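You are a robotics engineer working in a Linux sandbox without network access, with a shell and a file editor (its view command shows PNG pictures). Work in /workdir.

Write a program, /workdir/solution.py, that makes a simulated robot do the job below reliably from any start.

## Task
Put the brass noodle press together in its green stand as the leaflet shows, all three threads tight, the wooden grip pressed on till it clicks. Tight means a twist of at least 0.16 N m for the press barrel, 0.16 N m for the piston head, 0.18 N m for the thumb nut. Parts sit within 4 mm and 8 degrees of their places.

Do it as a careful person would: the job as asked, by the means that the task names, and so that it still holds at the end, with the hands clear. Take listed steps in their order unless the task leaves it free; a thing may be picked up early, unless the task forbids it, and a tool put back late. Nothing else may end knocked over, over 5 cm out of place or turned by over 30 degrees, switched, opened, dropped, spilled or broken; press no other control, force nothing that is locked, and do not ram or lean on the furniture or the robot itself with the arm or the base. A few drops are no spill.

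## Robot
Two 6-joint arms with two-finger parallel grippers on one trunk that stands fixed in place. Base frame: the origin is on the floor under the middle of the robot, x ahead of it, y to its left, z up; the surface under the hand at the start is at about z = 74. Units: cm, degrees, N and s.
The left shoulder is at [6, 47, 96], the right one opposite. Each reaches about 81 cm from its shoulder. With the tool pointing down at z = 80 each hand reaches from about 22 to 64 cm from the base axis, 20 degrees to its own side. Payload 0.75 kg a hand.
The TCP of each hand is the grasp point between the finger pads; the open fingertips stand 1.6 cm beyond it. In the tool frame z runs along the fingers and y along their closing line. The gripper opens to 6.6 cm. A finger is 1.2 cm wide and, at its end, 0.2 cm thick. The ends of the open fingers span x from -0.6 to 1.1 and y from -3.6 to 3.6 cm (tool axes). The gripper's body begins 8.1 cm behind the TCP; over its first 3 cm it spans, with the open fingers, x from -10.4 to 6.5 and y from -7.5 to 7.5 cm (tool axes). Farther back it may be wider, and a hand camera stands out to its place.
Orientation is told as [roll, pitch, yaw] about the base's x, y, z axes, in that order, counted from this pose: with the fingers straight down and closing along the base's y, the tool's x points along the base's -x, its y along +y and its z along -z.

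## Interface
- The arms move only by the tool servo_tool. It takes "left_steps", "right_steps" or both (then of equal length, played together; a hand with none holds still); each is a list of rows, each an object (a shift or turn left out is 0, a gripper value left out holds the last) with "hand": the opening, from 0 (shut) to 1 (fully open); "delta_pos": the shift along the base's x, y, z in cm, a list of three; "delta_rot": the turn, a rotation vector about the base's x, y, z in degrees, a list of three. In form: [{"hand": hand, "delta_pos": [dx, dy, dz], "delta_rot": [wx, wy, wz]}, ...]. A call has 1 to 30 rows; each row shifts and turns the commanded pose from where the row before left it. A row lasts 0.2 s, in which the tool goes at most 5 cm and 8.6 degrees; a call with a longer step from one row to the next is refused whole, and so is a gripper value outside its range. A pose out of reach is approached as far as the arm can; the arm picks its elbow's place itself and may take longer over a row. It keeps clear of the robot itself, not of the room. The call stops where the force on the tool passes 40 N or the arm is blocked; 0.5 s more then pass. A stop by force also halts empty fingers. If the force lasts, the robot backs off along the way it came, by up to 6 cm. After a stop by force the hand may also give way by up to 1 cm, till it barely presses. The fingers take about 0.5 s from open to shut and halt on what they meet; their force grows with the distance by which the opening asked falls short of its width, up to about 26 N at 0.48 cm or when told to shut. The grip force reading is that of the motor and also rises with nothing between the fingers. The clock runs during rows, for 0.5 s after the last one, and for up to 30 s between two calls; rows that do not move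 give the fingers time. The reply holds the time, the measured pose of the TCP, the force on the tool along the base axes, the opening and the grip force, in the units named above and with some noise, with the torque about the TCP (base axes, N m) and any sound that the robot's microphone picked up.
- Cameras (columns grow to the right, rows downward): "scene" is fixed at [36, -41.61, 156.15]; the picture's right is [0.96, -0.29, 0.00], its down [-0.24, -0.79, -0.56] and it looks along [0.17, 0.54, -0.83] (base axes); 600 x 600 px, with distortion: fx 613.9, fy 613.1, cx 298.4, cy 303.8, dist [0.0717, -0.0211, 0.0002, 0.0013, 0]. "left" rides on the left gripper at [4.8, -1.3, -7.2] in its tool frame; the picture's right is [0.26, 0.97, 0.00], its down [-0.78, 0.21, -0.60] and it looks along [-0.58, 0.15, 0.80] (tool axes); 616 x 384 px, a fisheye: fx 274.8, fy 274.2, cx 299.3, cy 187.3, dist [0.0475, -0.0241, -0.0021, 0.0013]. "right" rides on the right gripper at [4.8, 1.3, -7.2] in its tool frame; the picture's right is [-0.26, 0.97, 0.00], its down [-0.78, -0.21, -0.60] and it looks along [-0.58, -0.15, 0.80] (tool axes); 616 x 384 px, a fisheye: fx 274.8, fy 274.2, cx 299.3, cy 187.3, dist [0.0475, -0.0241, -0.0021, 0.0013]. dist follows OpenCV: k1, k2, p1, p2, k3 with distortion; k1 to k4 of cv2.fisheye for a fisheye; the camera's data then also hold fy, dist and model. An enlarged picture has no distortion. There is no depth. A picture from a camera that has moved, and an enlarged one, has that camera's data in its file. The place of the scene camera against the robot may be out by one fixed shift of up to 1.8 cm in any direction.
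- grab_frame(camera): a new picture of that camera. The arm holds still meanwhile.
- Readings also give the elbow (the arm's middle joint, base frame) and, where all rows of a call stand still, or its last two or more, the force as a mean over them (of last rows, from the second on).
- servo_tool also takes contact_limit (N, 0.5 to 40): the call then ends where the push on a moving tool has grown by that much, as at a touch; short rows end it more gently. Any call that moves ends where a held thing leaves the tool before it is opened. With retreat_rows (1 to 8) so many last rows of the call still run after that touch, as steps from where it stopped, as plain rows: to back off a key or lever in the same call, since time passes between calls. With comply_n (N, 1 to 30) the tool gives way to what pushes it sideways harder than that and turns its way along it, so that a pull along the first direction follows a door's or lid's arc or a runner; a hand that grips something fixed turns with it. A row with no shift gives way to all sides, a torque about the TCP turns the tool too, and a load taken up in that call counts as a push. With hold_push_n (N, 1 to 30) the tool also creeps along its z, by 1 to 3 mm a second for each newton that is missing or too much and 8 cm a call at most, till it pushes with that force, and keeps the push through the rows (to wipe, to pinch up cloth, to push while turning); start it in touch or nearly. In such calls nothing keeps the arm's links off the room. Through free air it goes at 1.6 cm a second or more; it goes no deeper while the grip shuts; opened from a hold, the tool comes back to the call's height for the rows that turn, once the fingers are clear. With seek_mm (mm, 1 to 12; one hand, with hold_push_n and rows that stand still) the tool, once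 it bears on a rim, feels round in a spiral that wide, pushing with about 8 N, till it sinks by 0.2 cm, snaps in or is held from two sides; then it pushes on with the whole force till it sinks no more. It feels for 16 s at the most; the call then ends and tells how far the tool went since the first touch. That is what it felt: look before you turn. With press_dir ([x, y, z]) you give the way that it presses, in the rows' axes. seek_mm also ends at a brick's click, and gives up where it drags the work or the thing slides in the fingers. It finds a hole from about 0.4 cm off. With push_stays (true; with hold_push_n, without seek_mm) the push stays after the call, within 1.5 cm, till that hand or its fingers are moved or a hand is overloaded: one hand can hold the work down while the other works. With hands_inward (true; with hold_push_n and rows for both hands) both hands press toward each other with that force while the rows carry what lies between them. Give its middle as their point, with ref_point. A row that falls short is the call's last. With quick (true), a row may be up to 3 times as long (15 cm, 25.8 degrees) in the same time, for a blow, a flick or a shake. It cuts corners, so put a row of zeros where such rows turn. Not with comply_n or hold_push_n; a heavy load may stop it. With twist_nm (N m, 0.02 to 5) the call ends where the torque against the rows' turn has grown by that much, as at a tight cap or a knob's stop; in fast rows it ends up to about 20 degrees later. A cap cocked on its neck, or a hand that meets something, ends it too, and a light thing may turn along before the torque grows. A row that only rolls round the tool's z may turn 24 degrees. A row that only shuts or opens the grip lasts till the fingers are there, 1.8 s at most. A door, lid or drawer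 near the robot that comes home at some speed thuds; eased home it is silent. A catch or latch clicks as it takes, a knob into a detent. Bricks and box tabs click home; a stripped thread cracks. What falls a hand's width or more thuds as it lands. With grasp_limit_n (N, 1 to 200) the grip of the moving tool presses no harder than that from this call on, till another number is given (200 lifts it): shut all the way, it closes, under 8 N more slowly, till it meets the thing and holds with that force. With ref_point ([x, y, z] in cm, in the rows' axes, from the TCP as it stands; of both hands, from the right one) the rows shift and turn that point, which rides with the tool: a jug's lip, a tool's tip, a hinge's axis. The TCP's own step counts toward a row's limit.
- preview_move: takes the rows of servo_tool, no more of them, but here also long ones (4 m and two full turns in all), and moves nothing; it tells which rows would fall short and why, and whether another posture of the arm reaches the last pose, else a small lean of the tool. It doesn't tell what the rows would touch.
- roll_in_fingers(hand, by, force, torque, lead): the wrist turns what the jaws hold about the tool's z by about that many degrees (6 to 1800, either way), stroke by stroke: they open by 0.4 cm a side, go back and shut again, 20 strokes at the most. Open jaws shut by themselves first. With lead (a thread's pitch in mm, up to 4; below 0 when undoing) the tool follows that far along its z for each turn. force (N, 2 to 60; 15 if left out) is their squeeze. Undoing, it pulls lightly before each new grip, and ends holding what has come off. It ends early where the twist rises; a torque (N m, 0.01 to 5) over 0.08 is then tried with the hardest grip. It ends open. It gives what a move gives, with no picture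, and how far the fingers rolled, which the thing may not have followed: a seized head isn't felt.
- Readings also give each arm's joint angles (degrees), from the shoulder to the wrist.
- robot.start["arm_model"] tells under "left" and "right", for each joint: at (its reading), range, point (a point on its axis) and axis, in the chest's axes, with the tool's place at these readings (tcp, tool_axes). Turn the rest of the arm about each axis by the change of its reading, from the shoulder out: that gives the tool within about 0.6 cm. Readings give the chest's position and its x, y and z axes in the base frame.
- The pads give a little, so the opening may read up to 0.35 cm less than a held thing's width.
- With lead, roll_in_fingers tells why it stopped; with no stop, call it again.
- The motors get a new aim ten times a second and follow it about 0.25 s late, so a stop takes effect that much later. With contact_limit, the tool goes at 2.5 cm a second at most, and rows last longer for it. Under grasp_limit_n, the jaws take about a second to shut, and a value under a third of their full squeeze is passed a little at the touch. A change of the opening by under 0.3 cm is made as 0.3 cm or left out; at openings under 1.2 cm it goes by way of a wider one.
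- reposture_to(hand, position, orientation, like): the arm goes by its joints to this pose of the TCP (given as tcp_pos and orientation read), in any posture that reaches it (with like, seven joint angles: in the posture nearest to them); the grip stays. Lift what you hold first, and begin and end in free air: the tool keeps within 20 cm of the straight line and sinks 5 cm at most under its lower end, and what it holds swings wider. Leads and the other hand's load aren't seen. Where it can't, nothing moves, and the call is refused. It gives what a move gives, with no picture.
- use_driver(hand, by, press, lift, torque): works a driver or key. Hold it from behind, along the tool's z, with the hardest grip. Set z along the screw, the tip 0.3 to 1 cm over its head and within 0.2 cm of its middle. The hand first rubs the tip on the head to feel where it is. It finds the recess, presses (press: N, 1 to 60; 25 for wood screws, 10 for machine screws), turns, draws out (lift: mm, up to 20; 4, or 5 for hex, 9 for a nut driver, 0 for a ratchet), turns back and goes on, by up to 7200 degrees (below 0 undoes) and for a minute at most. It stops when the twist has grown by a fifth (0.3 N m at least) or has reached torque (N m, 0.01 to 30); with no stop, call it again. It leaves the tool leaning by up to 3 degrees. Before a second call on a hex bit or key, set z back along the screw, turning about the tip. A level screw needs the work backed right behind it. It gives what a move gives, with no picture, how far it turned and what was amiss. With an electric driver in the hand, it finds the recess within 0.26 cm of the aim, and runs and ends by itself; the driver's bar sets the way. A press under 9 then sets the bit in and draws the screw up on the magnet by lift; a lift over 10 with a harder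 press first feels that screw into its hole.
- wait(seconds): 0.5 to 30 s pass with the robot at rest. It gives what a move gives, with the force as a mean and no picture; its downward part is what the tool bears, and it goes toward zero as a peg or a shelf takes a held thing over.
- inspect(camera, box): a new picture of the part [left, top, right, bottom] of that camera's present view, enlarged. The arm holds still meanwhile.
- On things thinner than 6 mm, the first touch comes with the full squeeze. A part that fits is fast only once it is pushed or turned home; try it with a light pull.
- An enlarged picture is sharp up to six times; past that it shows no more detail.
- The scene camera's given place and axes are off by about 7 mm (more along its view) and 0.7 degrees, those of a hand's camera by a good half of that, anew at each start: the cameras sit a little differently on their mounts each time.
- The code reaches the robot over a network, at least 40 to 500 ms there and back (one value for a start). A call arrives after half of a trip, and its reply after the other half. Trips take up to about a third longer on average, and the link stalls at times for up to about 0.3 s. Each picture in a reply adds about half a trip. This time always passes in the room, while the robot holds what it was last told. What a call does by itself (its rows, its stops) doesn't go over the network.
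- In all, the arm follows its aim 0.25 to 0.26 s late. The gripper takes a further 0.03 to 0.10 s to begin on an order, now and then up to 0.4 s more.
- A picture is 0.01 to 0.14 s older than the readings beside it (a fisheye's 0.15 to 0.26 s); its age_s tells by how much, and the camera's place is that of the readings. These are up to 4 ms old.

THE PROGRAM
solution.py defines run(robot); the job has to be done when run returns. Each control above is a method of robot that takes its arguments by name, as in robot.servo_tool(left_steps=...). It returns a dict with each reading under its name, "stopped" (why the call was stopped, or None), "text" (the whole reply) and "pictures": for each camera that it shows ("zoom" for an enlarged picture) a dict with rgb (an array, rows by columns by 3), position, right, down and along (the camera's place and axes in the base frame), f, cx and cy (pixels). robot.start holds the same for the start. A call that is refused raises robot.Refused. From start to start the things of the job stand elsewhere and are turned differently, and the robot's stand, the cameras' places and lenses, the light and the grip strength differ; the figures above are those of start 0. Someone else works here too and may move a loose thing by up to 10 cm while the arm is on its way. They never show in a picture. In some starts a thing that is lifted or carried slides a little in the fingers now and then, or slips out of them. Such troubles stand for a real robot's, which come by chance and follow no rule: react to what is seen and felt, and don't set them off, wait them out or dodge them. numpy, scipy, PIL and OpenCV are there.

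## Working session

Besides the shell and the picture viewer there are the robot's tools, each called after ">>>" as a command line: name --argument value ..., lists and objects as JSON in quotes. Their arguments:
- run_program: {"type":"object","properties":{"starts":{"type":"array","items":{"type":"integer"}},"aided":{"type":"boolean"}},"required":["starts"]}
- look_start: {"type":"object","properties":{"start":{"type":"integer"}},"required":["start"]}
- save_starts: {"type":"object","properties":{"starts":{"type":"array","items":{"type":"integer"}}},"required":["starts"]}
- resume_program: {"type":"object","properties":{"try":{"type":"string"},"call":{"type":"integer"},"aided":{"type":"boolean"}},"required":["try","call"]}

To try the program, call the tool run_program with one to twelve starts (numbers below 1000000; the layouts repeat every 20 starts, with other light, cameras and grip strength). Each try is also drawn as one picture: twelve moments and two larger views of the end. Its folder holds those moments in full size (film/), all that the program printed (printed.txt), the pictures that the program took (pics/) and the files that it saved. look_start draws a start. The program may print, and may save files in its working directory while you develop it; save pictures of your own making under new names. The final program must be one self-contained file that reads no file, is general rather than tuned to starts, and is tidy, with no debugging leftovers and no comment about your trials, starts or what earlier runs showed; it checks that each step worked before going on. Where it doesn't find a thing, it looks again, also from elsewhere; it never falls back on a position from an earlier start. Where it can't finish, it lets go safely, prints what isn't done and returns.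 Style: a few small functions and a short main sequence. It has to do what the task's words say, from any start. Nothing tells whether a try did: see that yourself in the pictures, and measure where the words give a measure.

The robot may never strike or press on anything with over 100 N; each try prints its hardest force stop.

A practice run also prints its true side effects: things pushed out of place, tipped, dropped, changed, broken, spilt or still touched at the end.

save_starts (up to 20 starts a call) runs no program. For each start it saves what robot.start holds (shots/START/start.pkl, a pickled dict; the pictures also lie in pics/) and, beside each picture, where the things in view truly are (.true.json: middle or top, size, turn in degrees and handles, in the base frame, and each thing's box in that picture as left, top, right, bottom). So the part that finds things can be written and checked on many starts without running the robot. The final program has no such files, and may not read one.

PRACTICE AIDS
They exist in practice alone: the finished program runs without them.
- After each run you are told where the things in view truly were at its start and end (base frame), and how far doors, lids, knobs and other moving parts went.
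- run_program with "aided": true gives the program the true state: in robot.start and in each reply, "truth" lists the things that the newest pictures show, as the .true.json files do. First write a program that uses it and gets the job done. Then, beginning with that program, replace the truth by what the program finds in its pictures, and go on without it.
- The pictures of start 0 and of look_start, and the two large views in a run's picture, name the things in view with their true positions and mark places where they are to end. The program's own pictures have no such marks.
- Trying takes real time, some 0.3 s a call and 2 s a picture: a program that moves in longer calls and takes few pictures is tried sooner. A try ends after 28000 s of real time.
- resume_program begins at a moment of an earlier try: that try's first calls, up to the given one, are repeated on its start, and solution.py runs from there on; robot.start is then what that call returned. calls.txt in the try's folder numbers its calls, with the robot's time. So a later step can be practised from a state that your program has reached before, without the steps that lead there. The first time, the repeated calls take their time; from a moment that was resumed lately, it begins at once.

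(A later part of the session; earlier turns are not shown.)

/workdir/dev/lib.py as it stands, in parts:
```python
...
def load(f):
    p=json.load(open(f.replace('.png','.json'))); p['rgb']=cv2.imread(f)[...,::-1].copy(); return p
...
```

```bash
cd /workdir && sed -n 200,340p runs/035_start13/notes.txt | cut -c1-200
```

```text
  look 269 right nut held True m=0.53 moved [ 0.02 -0.02 -0.02 -0.52  0.09  0.06] sd [0.02 0.04 0.01] ERR [-0.05  0.05  0.16  0.    0.71  0.  ]
   seated True
    grip right calls 270-270 4.05 -> 4.1 TRUE [51.1, 3.9, 96.1] yaw -109.0 tilt 0
  look 272 right nut  True m=0.50 moved [ 0.02  0.02 -0.01  0.32  0.44 -0.  ] sd [0.02 0.03 0.02] ERR [-0.03  0.08  0.15  0.    0.27  0.  ]
tighten ['', 'nut'] call 272 t=None
plan_strokes ['', 'nut'] call 272 t=None
   strokes left 46 [ 11.42 -98.58]
    grip left calls 274-274 4.75 -> 4.8 TRUE [51.1, 3.9, 96.1] yaw -109.0 tilt 0
  look 276 left nut  True m=0.49 moved [ 0.09  0.14  0.04  0.18 -0.09 -0.  ] sd [0.02 0.02 0.01] ERR [0.05 0.22 0.19 0.   0.44 0.  ]
    swing 277 True to -98 [-0.01 -0.03  0.63] T [-0.02  0.02  0.16] F [-18.    7.9  -3. ] TRUE [51.1, 3.9, 96.1] yaw -109.0 tilt 0
    swing 278 True to 14 [-0.42 -0.35 -0.61] T [-0.05  0.06 -0.16] F [-2.9  5.5  1.6] TRUE [51.1, 3.9, 96.1] yaw -109.0 tilt 0
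    swing 279 True to -8 [-0.27  0.03 -0.1 ] T [ 0.1  -0.03  0.15] F [ 10.5 -13.8   1.2] TRUE [51.1, 3.9, 96.1] yaw -109.0 tilt 0
    swing 280 True to 13 [-0.25 -0.19 -0.04] T [-0.05  0.08 -0.16] F [-8.2 15.  -2.8] TRUE [51.1, 3.9, 96.1] yaw -109.0 tilt 0
    swing 281 True to -9 [ 0.12  0.12 -0.23] T [ 0.08 -0.01  0.18] F [  9.6 -14.1   1.4] TRUE [51.1, 3.9, 96.1] yaw -109.0 tilt 0
    swing 282 True to 12 [-0.01 -0.16  0.05] T [-0.08  0.11 -0.05] F [-9.1 13.7 -2.4] TRUE [51.1, 3.9, 96.1] yaw -109.0 tilt 0
    lower left calls 283-287 miss [0.06 0.07 0.24] F [ 5.5 -7.4  2. ]
    grip left calls 288-288 0 -> 2.5 TRUE [51.1, 3.9, 96.1] yaw -109.0 tilt 0
    swing 289 True to -97 [ 0.05  0.05 -0.17] T [-0.09  0.04  0.18] F [-15.2   7.9  -2. ] TRUE [51.0, 4.0, 96.1] yaw 142.0 tilt 0
    grip left calls 290-290 4.75 -> 4.8 TRUE [51.1, 3.9, 96.1] yaw 142.0 tilt 0
    swing 291 True to 11 [-0.12  0.05  0.02] T [ 0.06 -0.13 -0.13] F [-12.   15.5  -1.8] TRUE [51.1, 3.9, 96.1] yaw 142.0 tilt 0
    grip left calls 292-292 0 -> 2.5 TRUE [51.1, 3.9, 96.1] yaw 143.0 tilt 0
    swing 293 True to -97 [ 0.17  0.16 -0.36] T [-0.01  0.04  0.16] F [-16.2   7.4  -2.3] TRUE [50.9, 4.1, 96.1] yaw 34.0 tilt 1
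    grip left calls 294-294 4.75 -> 4.8 TRUE [51.1, 3.9, 96.0] yaw 34.0 tilt 0
    swing 295 True to 12 [ 0.   -0.09  0.09] T [-0.07  0.08 -0.12] F [-9.7 15.7 -1.8] TRUE [51.1, 3.9, 96.0] yaw 34.0 tilt 0
    grip left calls 296-296 0 -> 2.5 TRUE [51.1, 4.0, 96.0] yaw 34.0 tilt 0
    swing 297 True to -97 [ 0.05  0.14 -0.34] T [-0.1   0.11  0.19] F [-16.    7.1  -2.5] TRUE [51.0, 4.0, 96.0] yaw -75.0 tilt 0
    grip left calls 298-298 4.75 -> 4.72 TRUE [51.1, 4.0, 96.0] yaw -74.0 tilt 0
    swing 299 True to 11 [ 0.03 -0.09  0.  ] T [-0.08  0.09 -0.18] F [-7.  12.5 -1.5] TRUE [51.1, 4.0, 96.0] yaw -74.0 tilt 0
    grip left calls 300-300 0 -> 2.5 TRUE [51.1, 4.0, 96.0] yaw -74.0 tilt 0
    swing 301 True to -97 [ 0.01  0.16 -0.37] T [0.01 0.21 0.18] F [-15.4   7.2  -0.4] TRUE [51.1, 4.0, 96.0] yaw 177.0 tilt 0
    grip left calls 302-302 4.75 -> 4.72 TRUE [51.1, 4.0, 96.0] yaw 177.0 tilt 0
    swing 303 True to 11 [-0.07  0.14 -0.02] T [-0.04  0.11 -0.12] F [-10.8  17.4  -2.1] TRUE [51.1, 4.0, 96.0] yaw 177.0 tilt 0
    grip left calls 304-304 0 -> 2.5 TRUE [51.2, 3.9, 96.0] yaw 178.0 tilt 0
    swing 305 True to -97 [ 0.14  0.14 -0.36] T [-0.01  0.09  0.17] F [-15.3   7.3  -1.3] TRUE [51.0, 4.0, 96.0] yaw 69.0 tilt 1
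    grip left calls 306-306 4.75 -> 4.72 TRUE [51.1, 3.9, 96.0] yaw 69.0 tilt 0
    swing 307 True to 12 [-0.01 -0.05 -0.06] T [ 0.04 -0.11 -0.1 ] F [-11.1  15.   -1.7] TRUE [51.1, 3.9, 96.0] yaw 69.0 tilt 0
    grip left calls 308-308 0 -> 2.5 TRUE [51.1, 3.9, 96.0] yaw 69.0 tilt 0
    swing 309 True to -97 [ 0.08  0.16 -0.42] T [0.03 0.12 0.12] F [-14.8   6.9  -1.4] TRUE [51.0, 4.0, 95.9] yaw -39.0 tilt 0
    grip left calls 310-310 4.75 -> 4.72 TRUE [51.1, 3.9, 95.9] yaw -39.0 tilt 0
    swing 311 True to 11 [-0.03  0.04  0.1 ] T [-0.08  0.06 -0.14] F [-10.9  15.4  -2.1] TRUE [51.1, 3.9, 95.9] yaw -39.0 tilt 0
    grip left calls 312-312 0 -> 2.5 TRUE [51.1, 3.9, 95.9] yaw -39.0 tilt 0
    swing 313 True to -97 [ 0.12  0.17 -0.35] T [-0.1   0.06  0.14] F [-15.8   7.7  -2.1] TRUE [51.0, 4.0, 95.9] yaw -147.0 tilt 0
    grip left calls 314-314 4.75 -> 4.72 TRUE [51.1, 3.9, 95.9] yaw -147.0 tilt 0
    swing 315 True to 11 [ 0.03 -0.03  0.04] T [ 0.    0.11 -0.07] F [-4.9  8.4 -0.2] TRUE [51.1, 3.9, 95.9] yaw -147.0 tilt 0
    grip left calls 316-316 0 -> 2.5 TRUE [51.1, 4.0, 95.9] yaw -147.0 tilt 0
    swing 317 True to -97 [ 0.08  0.15 -0.32] T [-0.03  0.14  0.16] F [-16.3   7.5   0.3] TRUE [51.0, 4.0, 95.9] yaw 105.0 tilt 0
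    grip left calls 318-318 4.75 -> 4.72 TRUE [51.1, 3.9, 95.9] yaw 105.0 tilt 0
    swing 319 True to 11 [-0.02 -0.12 -0.01] T [ 0.05 -0.1  -0.17] F [-10.3  16.1  -2. ] TRUE [51.1, 3.9, 95.9] yaw 105.0 tilt 0
    grip left calls 320-320 0 -> 2.5 TRUE [51.1, 4.0, 95.9] yaw 105.0 tilt 0
    swing 321 True to -97 [ 0.04  0.22 -0.4 ] T [0.06 0.17 0.19] F [-13.7   5.3   0.3] TRUE [51.1, 4.0, 95.8] yaw -4.0 tilt 0
    grip left calls 322-322 4.75 -> 4.72 TRUE [51.1, 4.0, 95.8] yaw -4.0 tilt 0
    swing 323 True to 12 [0.06 0.01 0.18] T [-0.06  0.08 -0.14] F [-10.   15.5  -2.7] TRUE [51.1, 4.0, 95.8] yaw -4.0 tilt 0
    grip left calls 324-324 0 -> 2.5 TRUE [51.1, 3.9, 95.8] yaw -4.0 tilt 0
    swing 325 True to -97 [ 0.05  0.12 -0.27] T [-0.11  0.2   0.15] F [-17.1   7.   -1.1] TRUE [51.0, 4.0, 95.8] yaw -113.0 tilt 0
    grip left calls 326-326 4.75 -> 4.72 TRUE [51.1, 4.0, 95.8] yaw -113.0 tilt 0
    swing 327 True to 11 [ 0.02  0.06 -0.06] T [ 0.05 -0.05 -0.14] F [-11.6  15.5  -1.9] TRUE [51.1, 4.0, 95.8] yaw -113.0 tilt 0
    grip left calls 328-328 0 -> 2.5 TRUE [51.1, 3.9, 95.8] yaw -112.0 tilt 0
    swing 329 True to -97 [ 0.03  0.12 -0.44] T [0.02 0.09 0.13] F [-15.4   7.   -0.2] TRUE [51.1, 4.0, 95.8] yaw 138.0 tilt 0
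    grip left calls 330-330 4.75 -> 4.72 TRUE [51.1, 3.9, 95.8] yaw 138.0 tilt 0
    swing 331 True to 11 [ 0.04 -0.03  0.03] T [-0.05  0.03 -0.06] F [-10.2  15.4  -1.2] TRUE [51.1, 3.9, 95.8] yaw 138.0 tilt 0
    grip left calls 332-332 0 -> 2.5 TRUE [51.1, 3.9, 95.8] yaw 139.0 tilt 0
    swing 333 True to -97 [ 0.05  0.14 -0.41] T [-0.07  0.11  0.15] F [-15.7   7.5  -2. ] TRUE [51.0, 4.0, 95.8] yaw 29.0 tilt 0
    grip left calls 334-334 4.75 -> 4.72 TRUE [51.1, 3.9, 95.7] yaw 29.0 tilt 0
    swing 335 True to 11 [ 0.02  0.   -0.03] T [-0.05  0.1  -0.11] F [-10.2  15.5  -1.9] TRUE [51.1, 3.9, 95.7] yaw 29.0 tilt 0
    grip left calls 336-336 0 -> 2.5 TRUE [51.1, 3.9, 95.7] yaw 29.0 tilt 0
    swing 337 True to -97 [ 0.03  0.18 -0.38] T [0.19 0.3  0.18] F [-17.6   7.7   0.1] TRUE [51.0, 4.0, 95.7] yaw -81.0 tilt 0
    grip left calls 338-338 4.75 -> 4.72 TRUE [51.1, 3.9, 95.7] yaw -81.0 tilt 0
    swing 339 True to 11 [-0.09 -0.05  0.02] T [-0.11  0.06 -0.11] F [-10.3  15.9  -2.1] TRUE [51.1, 3.9, 95.7] yaw -81.0 tilt 0
    grip left calls 340-340 0 -> 2.5 TRUE [51.1, 3.9, 95.7] yaw -81.0 tilt 0
    swing 341 True to -97 [ 0.04  0.29 -0.39] T [0.05 0.12 0.13] F [-16.6   7.3  -0.4] TRUE [51.1, 3.9, 95.7] yaw 169.0 tilt 0
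    grip left calls 342-342 4.75 -> 4.72 TRUE [51.1, 3.9, 95.7] yaw 169.0 tilt 0
    swing 343 True to 12 [-0.    0.02 -0.08] T [-0.06  0.08 -0.14] F [-10.1  15.5  -1.9] TRUE [51.1, 3.9, 95.7] yaw 169.0 tilt 0
    grip left calls 344-344 0 -> 2.5 TRUE [51.1, 3.9, 95.7] yaw 169.0 tilt 0
    swing 345 True to -97 [ 0.06  0.19 -0.47] T [0.02 0.06 0.15] F [-16.5   6.6  -0.9] TRUE [51.0, 4.0, 95.7] yaw 59.0 tilt 0
    grip left calls 346-346 4.75 -> 4.8 TRUE [51.1, 3.9, 95.7] yaw 59.0 tilt 0
    swing 347 True to 11 [-0.08 -0.04  0.01] T [-0.06  0.06 -0.12] F [-10.4  15.8  -1.8] TRUE [51.1, 3.9, 95.7] yaw 59.0 tilt 0
    grip left calls 348-348 0 -> 2.5 TRUE [51.1, 3.9, 95.7] yaw 59.0 tilt 0
    swing 349 True to -97 [ 0.08  0.26 -0.36] T [-0.09  0.    0.18] F [-16.3   6.5  -2.4] TRUE [51.0, 4.0, 95.6] yaw -52.0 tilt 0
    grip left calls 350-350 4.75 -> 4.8 TRUE [51.1, 3.9, 95.6] yaw -52.0 tilt 0
    swing 351 True to 12 [ 0.07  0.07 -0.03] T [-0.07  0.07 -0.13] F [-10.9  14.9  -1.5] TRUE [51.1, 3.9, 95.6] yaw -52.0 tilt 0
    grip left calls 352-352 0 -> 2.46 TRUE [51.1, 3.9, 95.6] yaw -52.0 tilt 0
    swing 353 True to -97 [ 0.02  0.13 -0.44] T [0.12 0.18 0.2 ] F [-17.4   8.1  -1.1] TRUE [51.1, 3.9, 95.6] yaw -164.0 tilt 0
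    grip left calls 354-354 4.75 -> 4.76 TRUE [51.1, 3.9, 95.6] yaw -164.0 tilt 0
    swing 355 True to 11 [-0.01 -0.07  0.06] T [-0.04  0.11 -0.12] F [-9.8 15.4 -2. ] TRUE [51.1, 3.9, 95.6] yaw -164.0 tilt 0
    grip left calls 356-356 0 -> 2.42 TRUE [51.1, 3.9, 95.6] yaw -164.0 tilt 0
    swing 357 True to -97 [ 0.02  0.24 -0.32] T [0.02 0.21 0.14] F [-16.9   8.5  -2.8] TRUE [51.1, 3.9, 95.6] yaw 86.0 tilt 0
    grip left calls 358-358 4.75 -> 4.72 TRUE [51.1, 3.9, 95.6] yaw 85.0 tilt 0
    swing 359 True to 11 [-0.1   0.12 -0.09] T [-0.08 -0.03 -0.05] F [-10.7  17.   -1.5] TRUE [51.1, 3.9, 95.6] yaw 85.0 tilt 0
    grip left calls 360-360 0 -> 2.42 TRUE [51.2, 3.8, 95.6] yaw 86.0 tilt 0
    swing 361 True to -97 [ 0.1   0.22 -0.47] T [0.   0.2  0.16] F [-15.6   6.5  -1. ] TRUE [51.0, 4.0, 95.5] yaw -24.0 tilt 0
    grip left calls 362-362 4.75 -> 4.72 TRUE [51.1, 3.9, 95.5] yaw -24.0 tilt 0
    swing 363 True to 11 [0.02 0.01 0.11] T [-0.08  0.07 -0.12] F [-10.9  15.9  -1. ] TRUE [51.1, 3.9, 95.5] yaw -24.0 tilt 0
    grip left calls 364-364 0 -> 2.42 TRUE [51.1, 3.9, 95.5] yaw -24.0 tilt 0
   >> 365 servo_tool stopped in row 22 (left hand): the torque grew by the amount asked; the commanded pose is now the measured one
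    swing 365 False to -91 [ 0.07  0.1  -0.22] T [ 0.2   0.11 -0.27] F [13.6 -7.2  3.2] TRUE [51.1, 3.9, 95.5] yaw -126.0 tilt 0
    grip left calls 366-366 4.75 -> 4.72 TRUE [51.1, 3.9, 95.5] yaw -126.0 tilt 0
    swing 367 True to 9 [0.31 0.19 0.63] T [ 0.03 -0.12 -0.09] F [-9.6 15.6 -1.4] TRUE [51.1, 3.9, 95.5] yaw -126.0 tilt 0
    swing 368 True to -9 [0.1  0.34 0.35] T [ 0.07 -0.03  0.14] F [  7.6 -12.3  -0.7] TRUE [51.1, 3.9, 95.5] yaw -126.0 tilt 0
    swing 369 True to 11 [ 0.17 -0.03  0.36] T [-0.04  0.03 -0.11] F [-10.   15.2  -0.5] TRUE [51.1, 3.9, 95.5] yaw -126.0 tilt 0
    swing 370 True to -9 [-0.05  0.31  0.04] T [-0.08 -0.12 -0.01] F [  7.3 -11.1  -1.7] TRUE [51.1, 3.9, 95.5] yaw -126.0 tilt 0
    swing 371 True to 12 [ 0.08 -0.13  0.11] T [ 0.07 -0.02 -0.16] F [-10.5  15.8  -1.7] TRUE [51.1, 3.9, 95.5] yaw -126.0 tilt 0
    grip left calls 372-372 0 -> 2.46 TRUE [51.1, 3.9, 95.5] yaw -126.0 tilt 0
   >> 373 servo_tool stopped in row 10 (left hand): the torque grew by the amount asked; the commanded pose is now the measured one
    swing 373 False to -28 [ 0.23  0.45 -0.35] T [-0.27  0.07 -0.1 ] F [-7.6  9.5 -0.1] TRUE [50.9, 4.1, 95.5] yaw -131.0 tilt 1
    grip left calls 374-374 4.75 -> 4.72 TRUE [51.1, 4.0, 95.5] yaw -131.0 tilt 0
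  look 376 left nut  True m=0.49 moved [ 0.01  0.03 -0.   -0.07  0.19  0.  ] sd [0.03 0.01 0.02] ERR [0.07 0.15 0.18 0.   0.41 0.  ]
fit ['', 'grip'] call 376 t=None
locate ['', 'grip'] call 376 t=None
  look 379 right grip  True m=0.51 moved [-1.06 -0.4   0.15  0.09 -0.2   0.  ] sd [0.03 0.01 0.08] ERR [0.12 0.06 0.09 0.   0.58 0.  ]
pick ['', 'grip'] call 379 t=None
plan ['', 'grip'] call 379 t=None
   plan right heading -9 turn 165
    grip right calls 380-380 4.300000000000001 -> 4.37 TRUE [63.1, -24.0, 77.1] yaw -90.0 tilt 0
  look 382 right grip  True m=0.57 moved [-0.07  0.01  0.08 -0.02  0.25 -0.  ] sd [0.02 0.01 0.01] ERR [0.05 0.07 0.18 0.   0.35 0.  ]
    settle right calls 383-385 miss [-0.04 -0.01 -0.01] rot [ 0.46 -0.77 -0.41]
  look 386 right grip  True m=0.57 moved [ 0.01 -0.    0.    0.02  0.16 -0.  ] sd [0.02 0.01 0.01] ERR [0.07 0.06 0.18 0.   0.2  0.  ]
    settle right calls 387-386 miss [-0.02 -0.01  0.  ] rot [ 0.42 -0.73 -0.45]
    lower right calls 387-391 miss [-0.08 -0.   -0.  ] F [-10.3  -5.4   5.6]
    grip right calls 392-392 0 -> 1.99 TRUE [63.2, -23.8, 77.2] yaw -89.0 tilt 0
place ['', 'grip', 165] call 392 t=1579.1
set_down ['', 'grip', 165] call 393 t=1584.8
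  look 394 right grip held True m=0.51 moved [-0.12  0.14  0.09  0.95 -0.37  0.  ] sd [0.02 0.01 0.01] ERR [-0.12  0.03  0.21  0.    2.15  2.  ]
  look 395 right crank  True m=0.67 moved [ 0.02  0.06 -0.03  0.01  0.05  0.54] sd [0.02 0.01 0.02] ERR [-0.03  0.01  0.14  0.15  0.13  0.  ]
    settle right calls 396-398 miss [ 0.05 -0.06  0.05] rot [-1.05  0.75 -0.88]
  look 399 right grip held True m=0.51 moved [ 0.04 -0.02 -0.03 -0.1   0.07 -0.05] sd [0.02 0.01 0.01] ERR [-0.1   0.02  0.17  0.    1.36  0.  ]
  look 400 right crank  True m=0.65 moved [ 0.03 -0.   -0.03  0.01  0.05  0.02] sd [0.02 0.01 0.01] ERR [0.   0.   0.11 0.17 0.12 0.  ]
    settle right calls 401-402 miss [-0.03  0.03 -0.06] rot [-0.96  0.64 -0.78]
    lower right calls 403-413 miss [-0.14 -0.03 -0.19] F [-2.7 -2.4  1.7]
  look 414 right grip held True m=0.45 moved [ 0.03 -0.02 -0.01 -0.02 -0.19  0.04] sd [0.02 0.01 0.01] ERR [-0.09  0.04  0.14  0.    2.32  1.  ]
   seated True
   >> 422 servo_tool heard: snap
    grip right calls 424-424 3.6 -> 3.59 TRUE [51.4, -1.3, 95.9] yaw -15.0 tilt 0
  look 426 right grip  True m=0.63 moved [ 0.13  0.02  0.09  0.77 -0.19 -0.  ] sd [0.02 0.01 0.01] ERR [-0.09  0.09  0.2   0.    0.88  0.  ]
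let_go [''] call 426 t=None
    grip left calls 427-427 6.22 -> 6.2 TRUE [51.4, -1.3, 95.9] yaw -15.0 tilt 0
    grip left calls 428-428 6.6 -> 6.59 TRUE [51.4, -1.3, 95.9] yaw -15.0 tilt 0
    grip right calls 429-429 5.09 -> 5.07 TRUE [51.4, -1.3, 95.9] yaw -15.0 tilt 0
    grip right calls 431-431 6.6 -> 6.55 TRUE [51.4, -1.3, 95.9] yaw -15.0 tilt 0
```

```bash
cd /workdir && cat dev/jl.py; python3 dev/jl.py runs/035_start13 right 128 141 runs/035_start13/state_102_tight_head.pkl; python3 dev/jl.py runs/035_start13 right 192 228 runs/035_start13/state_102_tight_head.pkl; python3 - <<'E'
import pickle,glob,numpy as np,json
for f in sorted(glob.glob('/workdir/runs/0[0-3]*/log.pkl')):
    L=pickle.load(open(f,'rb'))
    for s in ('left','right'):
        g=[o.get(s+'_gripper_force') for n,k,o in L if o.get(s+'_gripper_force',0)>5]
        if g: print(f.split('/')[3],s,np.median(g),end=' | ')
    print()
E
```

```text
exec(open('/workdir/dev/lib.py').read())
run=glob.glob('/workdir/runs/'+sys.argv[1]+'*')[0]; side=sys.argv[2]; a,b=int(sys.argv[3]),int(sys.argv[4])
L=pickle.load(open(run+'/log.pkl','rb'))
if len(sys.argv)>5: arm=restore(sys.argv[5]).arms[side=='right']; print('sag',arm.sag,'off',arm.offset)
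else: arm=Arm(fake(int(run.split('_start')[1])%20),side)
aim=arm.aim; C=arm.fk(aim)
for i,(n,k,o) in enumerate(L):
    if n!='servo_tool': continue
    rows=k.get(side+'_steps')
    if not rows: continue
    lo=99
    for row in rows:
        C=moved(C,np.r_[row['delta_pos'],row['delta_rot']]); aim=arm.ik(C,aim); lo=min(lo,aim[2])
    arm.take(o)
    if o['stopped']: C=arm.fk(arm.q); aim=arm.q
    if a<=i<=b: print(i,len(rows),round(lo),'q',arm.q,'aim-q',aim-arm.q,'gap',gap(arm.fk(arm.q),C),'F',arm['force'],o['stopped'] or '')








011_start6 left 13.45 | 

013_start6 left 7.6 | 
014_start6 left 8.649999999999999 | 
015_start6 left 26.9 | 
016_start6 right 26.9 | 
017_start6 right 26.95 | 
018_start6 right 26.8 | 

020_start6 right 27.1 | 
021_start6 right 27.0 | 
022_start6 right 27.0 | 
023_start6 right 27.1 | 
024_start6 right 27.1 | 

026_start6 right 26.95 | 
027_start6 right 27.1 | 



031_start11 left 32.2 | 
032_start11 left 33.0 | 
033_start11 left 33.0 | 
033_start12 left 31.0 | 033_start12 right 30.9 | 
033_start13 left 26.9 | 033_start13 right 27.0 | 
034_start13 right 26.5 | 
035_start13 left 26.95 | 035_start13 right 27.0 | Traceback (most recent call last):
  File "/workdir/dev/jl.py", line 2, in <module>
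    run=glob.glob('/workdir/runs/'+sys.argv[1]+'*')[0]; side=sys.argv[2]; a,b=int(sys.argv[3]),int(sys.argv[4])
        ~~~~~~~~~~~~~~~~~~~~~~~~~~~~~~~~~~~~~~~~~~~^^^
IndexError: list index out of range
Traceback (most recent call last):
  File "/workdir/dev/jl.py", line 2, in <module>
    run=glob.glob('/workdir/runs/'+sys.argv[1]+'*')[0]; side=sys.argv[2]; a,b=int(sys.argv[3]),int(sys.argv[4])
        ~~~~~~~~~~~~~~~~~~~~~~~~~~~~~~~~~~~~~~~~~~~^^^
IndexError: list index out of range
```

```bash
cd /workdir && ls runs/033_start13/*.pkl; S=$(ls runs/033_start13/state_251*); python3 dev/jl.py 035 right 128 161 $S; python3 dev/jl.py 035 right 192 228 $S
```

```text
runs/033_start13/log.pkl
runs/033_start13/looks.pkl
runs/033_start13/state_109_fit_disc.pkl
runs/033_start13/state_150_fit_barrel.pkl
runs/033_start13/state_214_tight_barrel.pkl
runs/033_start13/state_251_fit_head.pkl
runs/033_start13/state_42_survey_.pkl
runs/033_start13/state_77_fit_ring.pkl
sag [ 0.17 -0.76 -1.01 -1.22  0.84  1.06] off [-0.92  0.04  0.24 -0.66 -0.34 -2.91]
128 3 91 q [  20.34   41.54   90.82   62.18   44.43 -105.95] aim-q [-0.05  1.02  0.37 -0.44 -1.11  0.17] gap [-0.15 -0.42 -1.27 -1.22  0.58 -0.59] F [3.1 2.  3. ] 
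129 12 91 q [  20.14   42.76   91.99   63.61   43.79 -108.  ] aim-q [ 0.01  1.2  -0.94 -0.72 -0.98  0.52] gap [ 0.42 -0.15 -0.84 -0.96 -0.2  -0.48] F [-9.3 -3.8  5.5] 
130 12 89 q [  20.25   43.19   89.95   62.14   44.52 -105.94] aim-q [-0.04  1.09 -0.74 -0.67 -1.03  0.45] gap [ 0.4  -0.22 -0.83 -0.96 -0.2  -0.58] F [-10.   -3.5   5. ] 
132 4 89 q [  20.22   44.07   89.79   62.78   44.21 -106.87] aim-q [-0.01  1.08 -0.61 -0.53 -1.11  0.31] gap [ 0.34 -0.21 -0.87 -0.96 -0.2  -0.58] F [-9.5 -3.2  5.6] 
133 4 89 q [  20.25   44.98   89.73   63.62   43.74 -107.9 ] aim-q [-0.04  1.11 -0.75 -0.65 -0.99  0.36] gap [ 0.36 -0.22 -0.85 -0.96 -0.2  -0.48] F [-9.4 -4.1  5.7] 
134 4 89 q [  20.22   45.44   89.77   64.08   43.54 -108.57] aim-q [-0.01  1.15 -0.91 -0.74 -0.96  0.53] gap [ 0.39 -0.18 -0.83 -0.96 -0.2  -0.48] F [-9.9 -2.1  5.2] 
135 4 89 q [  20.24   45.61   89.67   64.15   43.47 -108.72] aim-q [-0.03  1.18 -0.85 -0.66 -0.96  0.47] gap [ 0.36 -0.2  -0.88 -0.95 -0.13 -0.51] F [-9.3 -2.3  5.9] 
136 4 89 q [  20.19   45.74   89.52   64.45   43.44 -109.05] aim-q [ 0.02  1.26 -0.75 -0.81 -1.    0.6 ] gap [ 0.25 -0.22 -1.02 -1.12  0.05 -0.47] F [-8.  -3.3  5.8] 
137 4 89 q [  20.17   45.8    89.53   64.86   43.3  -109.63] aim-q [ 0.04  1.31 -0.6  -0.95 -0.99  0.82] gap [ 0.11 -0.26 -1.16 -1.26  0.37 -0.5 ] F [-3.  -0.8  5.5] 
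138 4 89 q [  20.18   45.82   89.48   64.88   43.25 -109.54] aim-q [ 0.04  1.49 -0.6  -0.81 -1.    0.53] gap [ 0.07 -0.27 -1.31 -1.26  0.37 -0.4 ] F [-5.3 -1.4  6.2] 
139 4 89 q [  20.13   45.86   89.46   65.01   43.33 -109.62] aim-q [ 0.09  1.66 -0.64 -0.79 -1.15  0.4 ] gap [ 0.06 -0.26 -1.46 -1.37  0.32 -0.37] F [-6.8 -1.3  7.5] 
140 3 89 q [  20.15   45.84   89.44   64.84   43.31 -109.46] aim-q [ 0.07  0.88 -0.41 -1.21 -0.86  1.03] gap [ 0.06 -0.25 -0.87 -1.27  0.3  -0.37] F [-4.2 -0.3  1. ] 
141 3 89 q [  20.04   45.86   89.26   64.34   43.47 -108.84] aim-q [ 0.18  0.86 -0.23 -0.71 -1.03  0.42] gap [ 0.01 -0.15 -0.88 -1.12  0.05 -0.27] F [-0.6 -0.8  2.6] 
142 21 32 q [ 40.18  53.75  27.91  31.22  67.08 -41.45] aim-q [ 0.27 -2.17  3.97  0.1  -2.15 -0.31] gap [-0.31 -0.01  0.15  0.19 -0.08 -0.6 ] F [-20.  -16.5  -5.5] 
145 3 43 q [ 40.34  47.51  40.41  29.95  59.42 -42.94] aim-q [ 0.66 -2.97  2.92 -0.01 -1.39 -0.09] gap [-0.82  0.13  1.6   0.82 -1.    0.03] F [22.4 17.7 -0.3] 
146 12 39 q [ 41.51  48.17  38.2   29.05  60.38 -41.57] aim-q [ 0.01 -3.19  3.2   0.14 -1.32 -0.08] gap [-0.35 -0.4   1.68  0.88 -0.79 -0.56] F [21.1 19.   1.3] 
147 12 39 q [ 40.73  48.55  37.65  29.45  61.19 -42.23] aim-q [ 0.05 -3.65  3.76  0.15 -1.71 -0.1 ] gap [-0.4  -0.4   1.88  1.04 -0.98 -0.7 ] F [ 5.   4.7 -5.1] 
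150 3 43 q [ 40.73  47.59  39.13  30.19  59.95 -42.53] aim-q [ 0.13 -3.8   4.31  0.56 -2.04 -0.67] gap [-0.57 -0.34  1.77  1.19 -1.01 -0.39] F [18.7 17.1 -0.4] 
151 12 42 q [ 40.83  47.37  40.1   30.59  59.2  -43.21] aim-q [-0.06 -3.59  3.78  0.34 -1.6  -0.34] gap [-0.38 -0.51  1.79  1.02 -0.88 -0.62] F [17.3 15.  -1.1] 
152 12 42 q [ 40.6   47.32  39.9   30.65  59.52 -43.29] aim-q [-0.1  -3.45  3.76  0.41 -1.69 -0.45] gap [-0.33 -0.5   1.66  1.02 -0.88 -0.62] F [20.3 17.7 -0.2] 
153 12 41 q [ 40.5   47.45  39.92  30.69  59.4  -43.38] aim-q [-0.02 -3.42  3.7   0.42 -1.65 -0.46] gap [-0.39 -0.43  1.67  1.02 -0.89 -0.52] F [21.3 19.2  2.1] 
154 12 41 q [ 40.6   47.44  39.93  30.63  59.34 -43.28] aim-q [-0.03 -3.42  3.7   0.42 -1.64 -0.47] gap [-0.39 -0.44  1.67  1.02 -0.89 -0.52] F [21.4 18.4  0.1] 
155 4 44 q [ 40.61  47.2   41.72  31.07  58.24 -44.1 ] aim-q [-0.03 -3.25  3.38  0.45 -1.73 -0.51] gap [-0.3  -0.38  1.72  1.17 -1.08 -0.56] F [20.9 19.   0. ] 
156 4 46 q [ 40.58  46.98  43.45  31.5   56.9  -45.01] aim-q [-0.02 -2.84  2.63  0.45 -1.39 -0.36] gap [-0.25 -0.28  1.71  1.19 -1.01 -0.49] F [21.1 18.3 -1.3] 
157 4 46 q [ 40.54  46.99  43.57  31.81  56.32 -45.51] aim-q [ 0.03 -2.55  3.3   0.53 -1.74 -0.55] gap [-0.32 -0.29  0.97  0.78 -0.6  -0.51] F [15.4 14.   2. ] 
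158 3 46 q [ 40.56  47.    42.91  31.41  57.3  -44.97] aim-q [ 0.02 -2.58  2.59  0.41 -1.53 -0.18] gap [-0.22 -0.22  1.46  1.13 -0.84 -0.65] F [-8.5 -6.3 -7.6] 
160 4 39 q [ 40.52  47.75  34.52  29.56  63.54 -41.31] aim-q [ 0.17 -2.19  4.04  0.16 -1.87 -0.08] gap [-0.4  -0.23  0.03  0.05  0.29 -0.67] F [-19.3 -16.9  -7.7] 
sag [ 0.17 -0.76 -1.01 -1.22  0.84  1.06] off [-0.92  0.04  0.24 -0.66 -0.34 -2.91]
192 3 99 q [ 42.3   29.28 117.9  -86.26  30.36 128.94] aim-q [-0.64  1.43 -0.21 -2.78 -1.51  3.94] gap [ 0.17  0.06 -0.99  1.68  0.46 -0.44] F [-7.7 -6.3  3.6] 
193 12 99 q [ 41.86  30.77 116.64 -86.99  30.24 128.92] aim-q [-0.74  1.52 -0.25 -2.99 -1.67  4.52] gap [ 0.19  0.04 -1.06  2.06  0.49 -0.7 ] F [-6.7 -4.1  5. ] 
195 4 99 q [ 41.77  31.89 116.57 -88.64  30.14 130.88] aim-q [-0.65  1.56 -0.36 -3.16 -1.55  4.63] gap [ 0.2   0.12 -1.04  2.04  0.39 -0.6 ] F [-7.3 -4.5  5.9] 
196 4 99 q [ 41.87  33.18 116.12 -90.06  30.3  132.68] aim-q [-0.72  1.49 -0.19 -3.4  -1.66  4.76] gap [ 0.15  0.06 -1.06  2.06  0.49 -0.5 ] F [-5.1 -3.5  5. ] 
197 4 99 q [ 41.83  33.84 116.01 -91.1   30.26 133.67] aim-q [-0.68  1.46 -0.21 -3.31 -1.57  4.84] gap [ 0.13  0.07 -1.04  2.13  0.48 -0.64] F [-5.8 -3.1  6. ] 
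198 4 99 q [ 41.81  34.02 115.92 -91.26  30.25 133.84] aim-q [-0.66  1.53 -0.17 -3.52 -1.55  5.1 ] gap [ 0.1   0.06 -1.1   2.13  0.48 -0.63] F [-4.8 -4.7  6.2] 
199 4 99 q [ 41.75  34.09 115.9  -91.87  30.13 134.64] aim-q [-0.56  1.68 -0.1  -3.34 -1.4   4.83] gap [-0.02 -0.   -1.24  1.79  0.64 -0.57] F [-4.2 -3.7  8. ] 
200 4 99 q [ 41.75  34.15 115.85 -92.14  30.17 135.02] aim-q [-0.53  1.8   0.09 -3.63 -1.38  5.11] gap [-0.14 -0.07 -1.39  1.66  0.77 -0.5 ] F [-4.1 -2.6  8.1] 
201 4 99 q [ 41.8   34.29 115.83 -92.85  30.34 135.72] aim-q [-0.57  1.92  0.05 -3.27 -1.53  4.83] gap [-0.2  -0.11 -1.53  1.65  1.08 -0.56] F [-5.7 -4.5  9.4] 
202 4 99 q [ 41.81  34.4  115.79 -93.38  30.43 136.43] aim-q [-0.59  2.07  0.04 -3.11 -1.6   4.53] gap [-0.26 -0.15 -1.67  1.47  1.31 -0.46] F [-5.9 -5.  11.7] 
203 3 99 q [ 41.81  34.35 115.65 -92.45  30.43 135.46] aim-q [-0.58  1.14  0.39 -2.64 -1.68  3.9 ] gap [-0.25 -0.12 -1.12  1.65  1.07 -0.36] F [-1.  -0.9  1. ] 
204 3 99 q [ 41.85  34.34 115.58 -92.14  30.38 135.19] aim-q [-0.63  1.14  0.46 -2.95 -1.63  4.18] gap [-0.23 -0.17 -1.12  1.63  0.98 -0.36] F [1.4 1.2 0.1] 
205 25 45 q [ 44.38  44.43  45.    22.06  53.51 -25.3 ] aim-q [ 0.47 -0.78  1.58  0.14 -0.66 -0.06] gap [-0.59  0.16 -0.11 -0.05  0.2   0.26] F [-9.1 -8.7 -1.2] 
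208 4 50 q [ 45.66  42.5   51.43  13.18  45.24 -22.81] aim-q [ 0.49 -2.1   1.69 -0.27 -0.44  1.31] gap [-0.68  0.    1.27  0.85 -0.01 -0.55] F [17.7 15.9  0.6] 
209 12 49 q [ 46.1   40.48  51.36  13.01  45.64 -22.24] aim-q [-0.09 -0.45  1.97 -0.02 -0.63  0.61] gap [-0.18 -0.39 -0.82 -0.45  0.97 -0.67] F [0.8 2.9 4. ] 
210 12 54 q [ 45.36  41.18  53.93  14.51  42.64 -24.39] aim-q [-0.03 -0.55  2.34  0.01 -0.92  0.57] gap [-0.28 -0.41 -0.92 -0.45  0.96 -0.67] F [1.4 2.1 4.8] 
213 3 52 q [ 45.51  41.8   50.11  12.48  46.31 -21.2 ] aim-q [ 0.69 -0.94  2.08 -0.4  -1.3   1.36] gap [-0.68  0.22 -0.18  0.3   0.41 -0.57] F [-14.5 -16.   -4.2] 
214 12 52 q [ 46.44  40.94  53.29  12.35  43.05 -20.82] aim-q [-0.08 -0.27  1.73  0.16 -0.65  0.41] gap [-0.18 -0.32 -0.83 -0.34  0.91 -0.53] F [2.6 4.4 4.4] 
215 12 53 q [ 45.61  40.94  54.66  13.44  41.99 -22.43] aim-q [-0.04 -0.23  1.54  0.15 -0.61  0.45] gap [-0.18 -0.27 -0.74 -0.26  0.86 -0.53] F [-1.7 -0.1  2.9] 
216 12 53 q [ 45.62  41.01  54.34  13.34  42.01 -22.3 ] aim-q [-0.02 -0.2   1.5   0.14 -0.38  0.47] gap [-0.25 -0.27 -0.8  -0.4   1.02 -0.46] F [2.4 2.1 4.6] 
217 12 53 q [ 45.77  41.17  54.14  13.35  42.17 -22.27] aim-q [-0.12 -0.47  2.01  0.13 -0.76  0.44] gap [-0.18 -0.42 -0.79 -0.34  0.91 -0.63] F [1.2 2.1 4.9] 
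218 12 53 q [ 45.61  40.75  54.77  13.39  41.84 -22.37] aim-q [-0.12 -0.22  1.68  0.29 -0.52  0.26] gap [-0.19 -0.35 -0.88 -0.4   1.02 -0.46] F [1.9 2.7 5.1] 
219 12 53 q [ 45.73  41.02  54.72  13.51  41.76 -22.48] aim-q [-0.18 -0.34  1.62  0.13 -0.48  0.44] gap [-0.11 -0.42 -0.71 -0.34  0.91 -0.63] F [-0.4  1.5  3.7] 
220 12 53 q [ 45.53  40.93  54.67  13.67  41.94 -22.72] aim-q [-0.1  -0.28  1.4  -0.   -0.34  0.62] gap [-0.14 -0.34 -0.65 -0.34  0.91 -0.63] F [1.7 3.2 4.4] 
221 4 56 q [ 45.54  41.13  55.54  13.71  40.84 -22.84] aim-q [-0.06 -0.2   1.37  0.22 -0.34  0.39] gap [-0.21 -0.28 -0.71 -0.31  0.97 -0.46] F [-1.5  0.7  3.4] 
222 4 57 q [ 45.53  41.24  55.98  14.05  39.92 -23.03] aim-q [ 0.01 -0.11  1.49  0.04 -0.18  0.39] gap [-0.31 -0.31 -0.95 -0.7   1.09 -0.32] F [4.6 6.1 6.3] 
223 4 58 q [ 45.59  41.3   56.52  14.33  39.16 -23.22] aim-q [-0.05 -0.03  1.36 -0.09  0.05  0.37] gap [-0.27 -0.38 -1.   -0.91  1.12 -0.29] F [4.6 4.3 6.9] 
224 4 58 q [ 45.59  41.27  56.63  14.42  38.99 -23.29] aim-q [-0.03 -0.07  1.7  -0.08 -0.15  0.32] gap [-0.32 -0.42 -1.17 -1.    1.17 -0.29] F [2.  1.2 6.1] 
225 4 58 q [ 45.56  41.27  56.76  14.68  38.59 -23.53] aim-q [-0.   -0.01  1.76 -0.26 -0.01  0.46] gap [-0.37 -0.46 -1.33 -1.26  1.31 -0.29] F [5.6 6.4 8.1] 
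226 4 59 q [ 45.58  41.15  57.13  14.79  38.04 -23.62] aim-q [-0.02  0.19  1.59 -0.28  0.29  0.44] gap [-0.38 -0.48 -1.5  -1.49  1.51 -0.22] F [3.8 4.9 7.3] 
227 3 58 q [ 45.59  41.1   57.08  14.63  38.54 -23.49] aim-q [-0.03  0.03  1.06 -0.37  0.56  0.63] gap [-0.29 -0.41 -0.97 -1.17  1.26 -0.29] F [-4.2 -2.6  3.6] 
```

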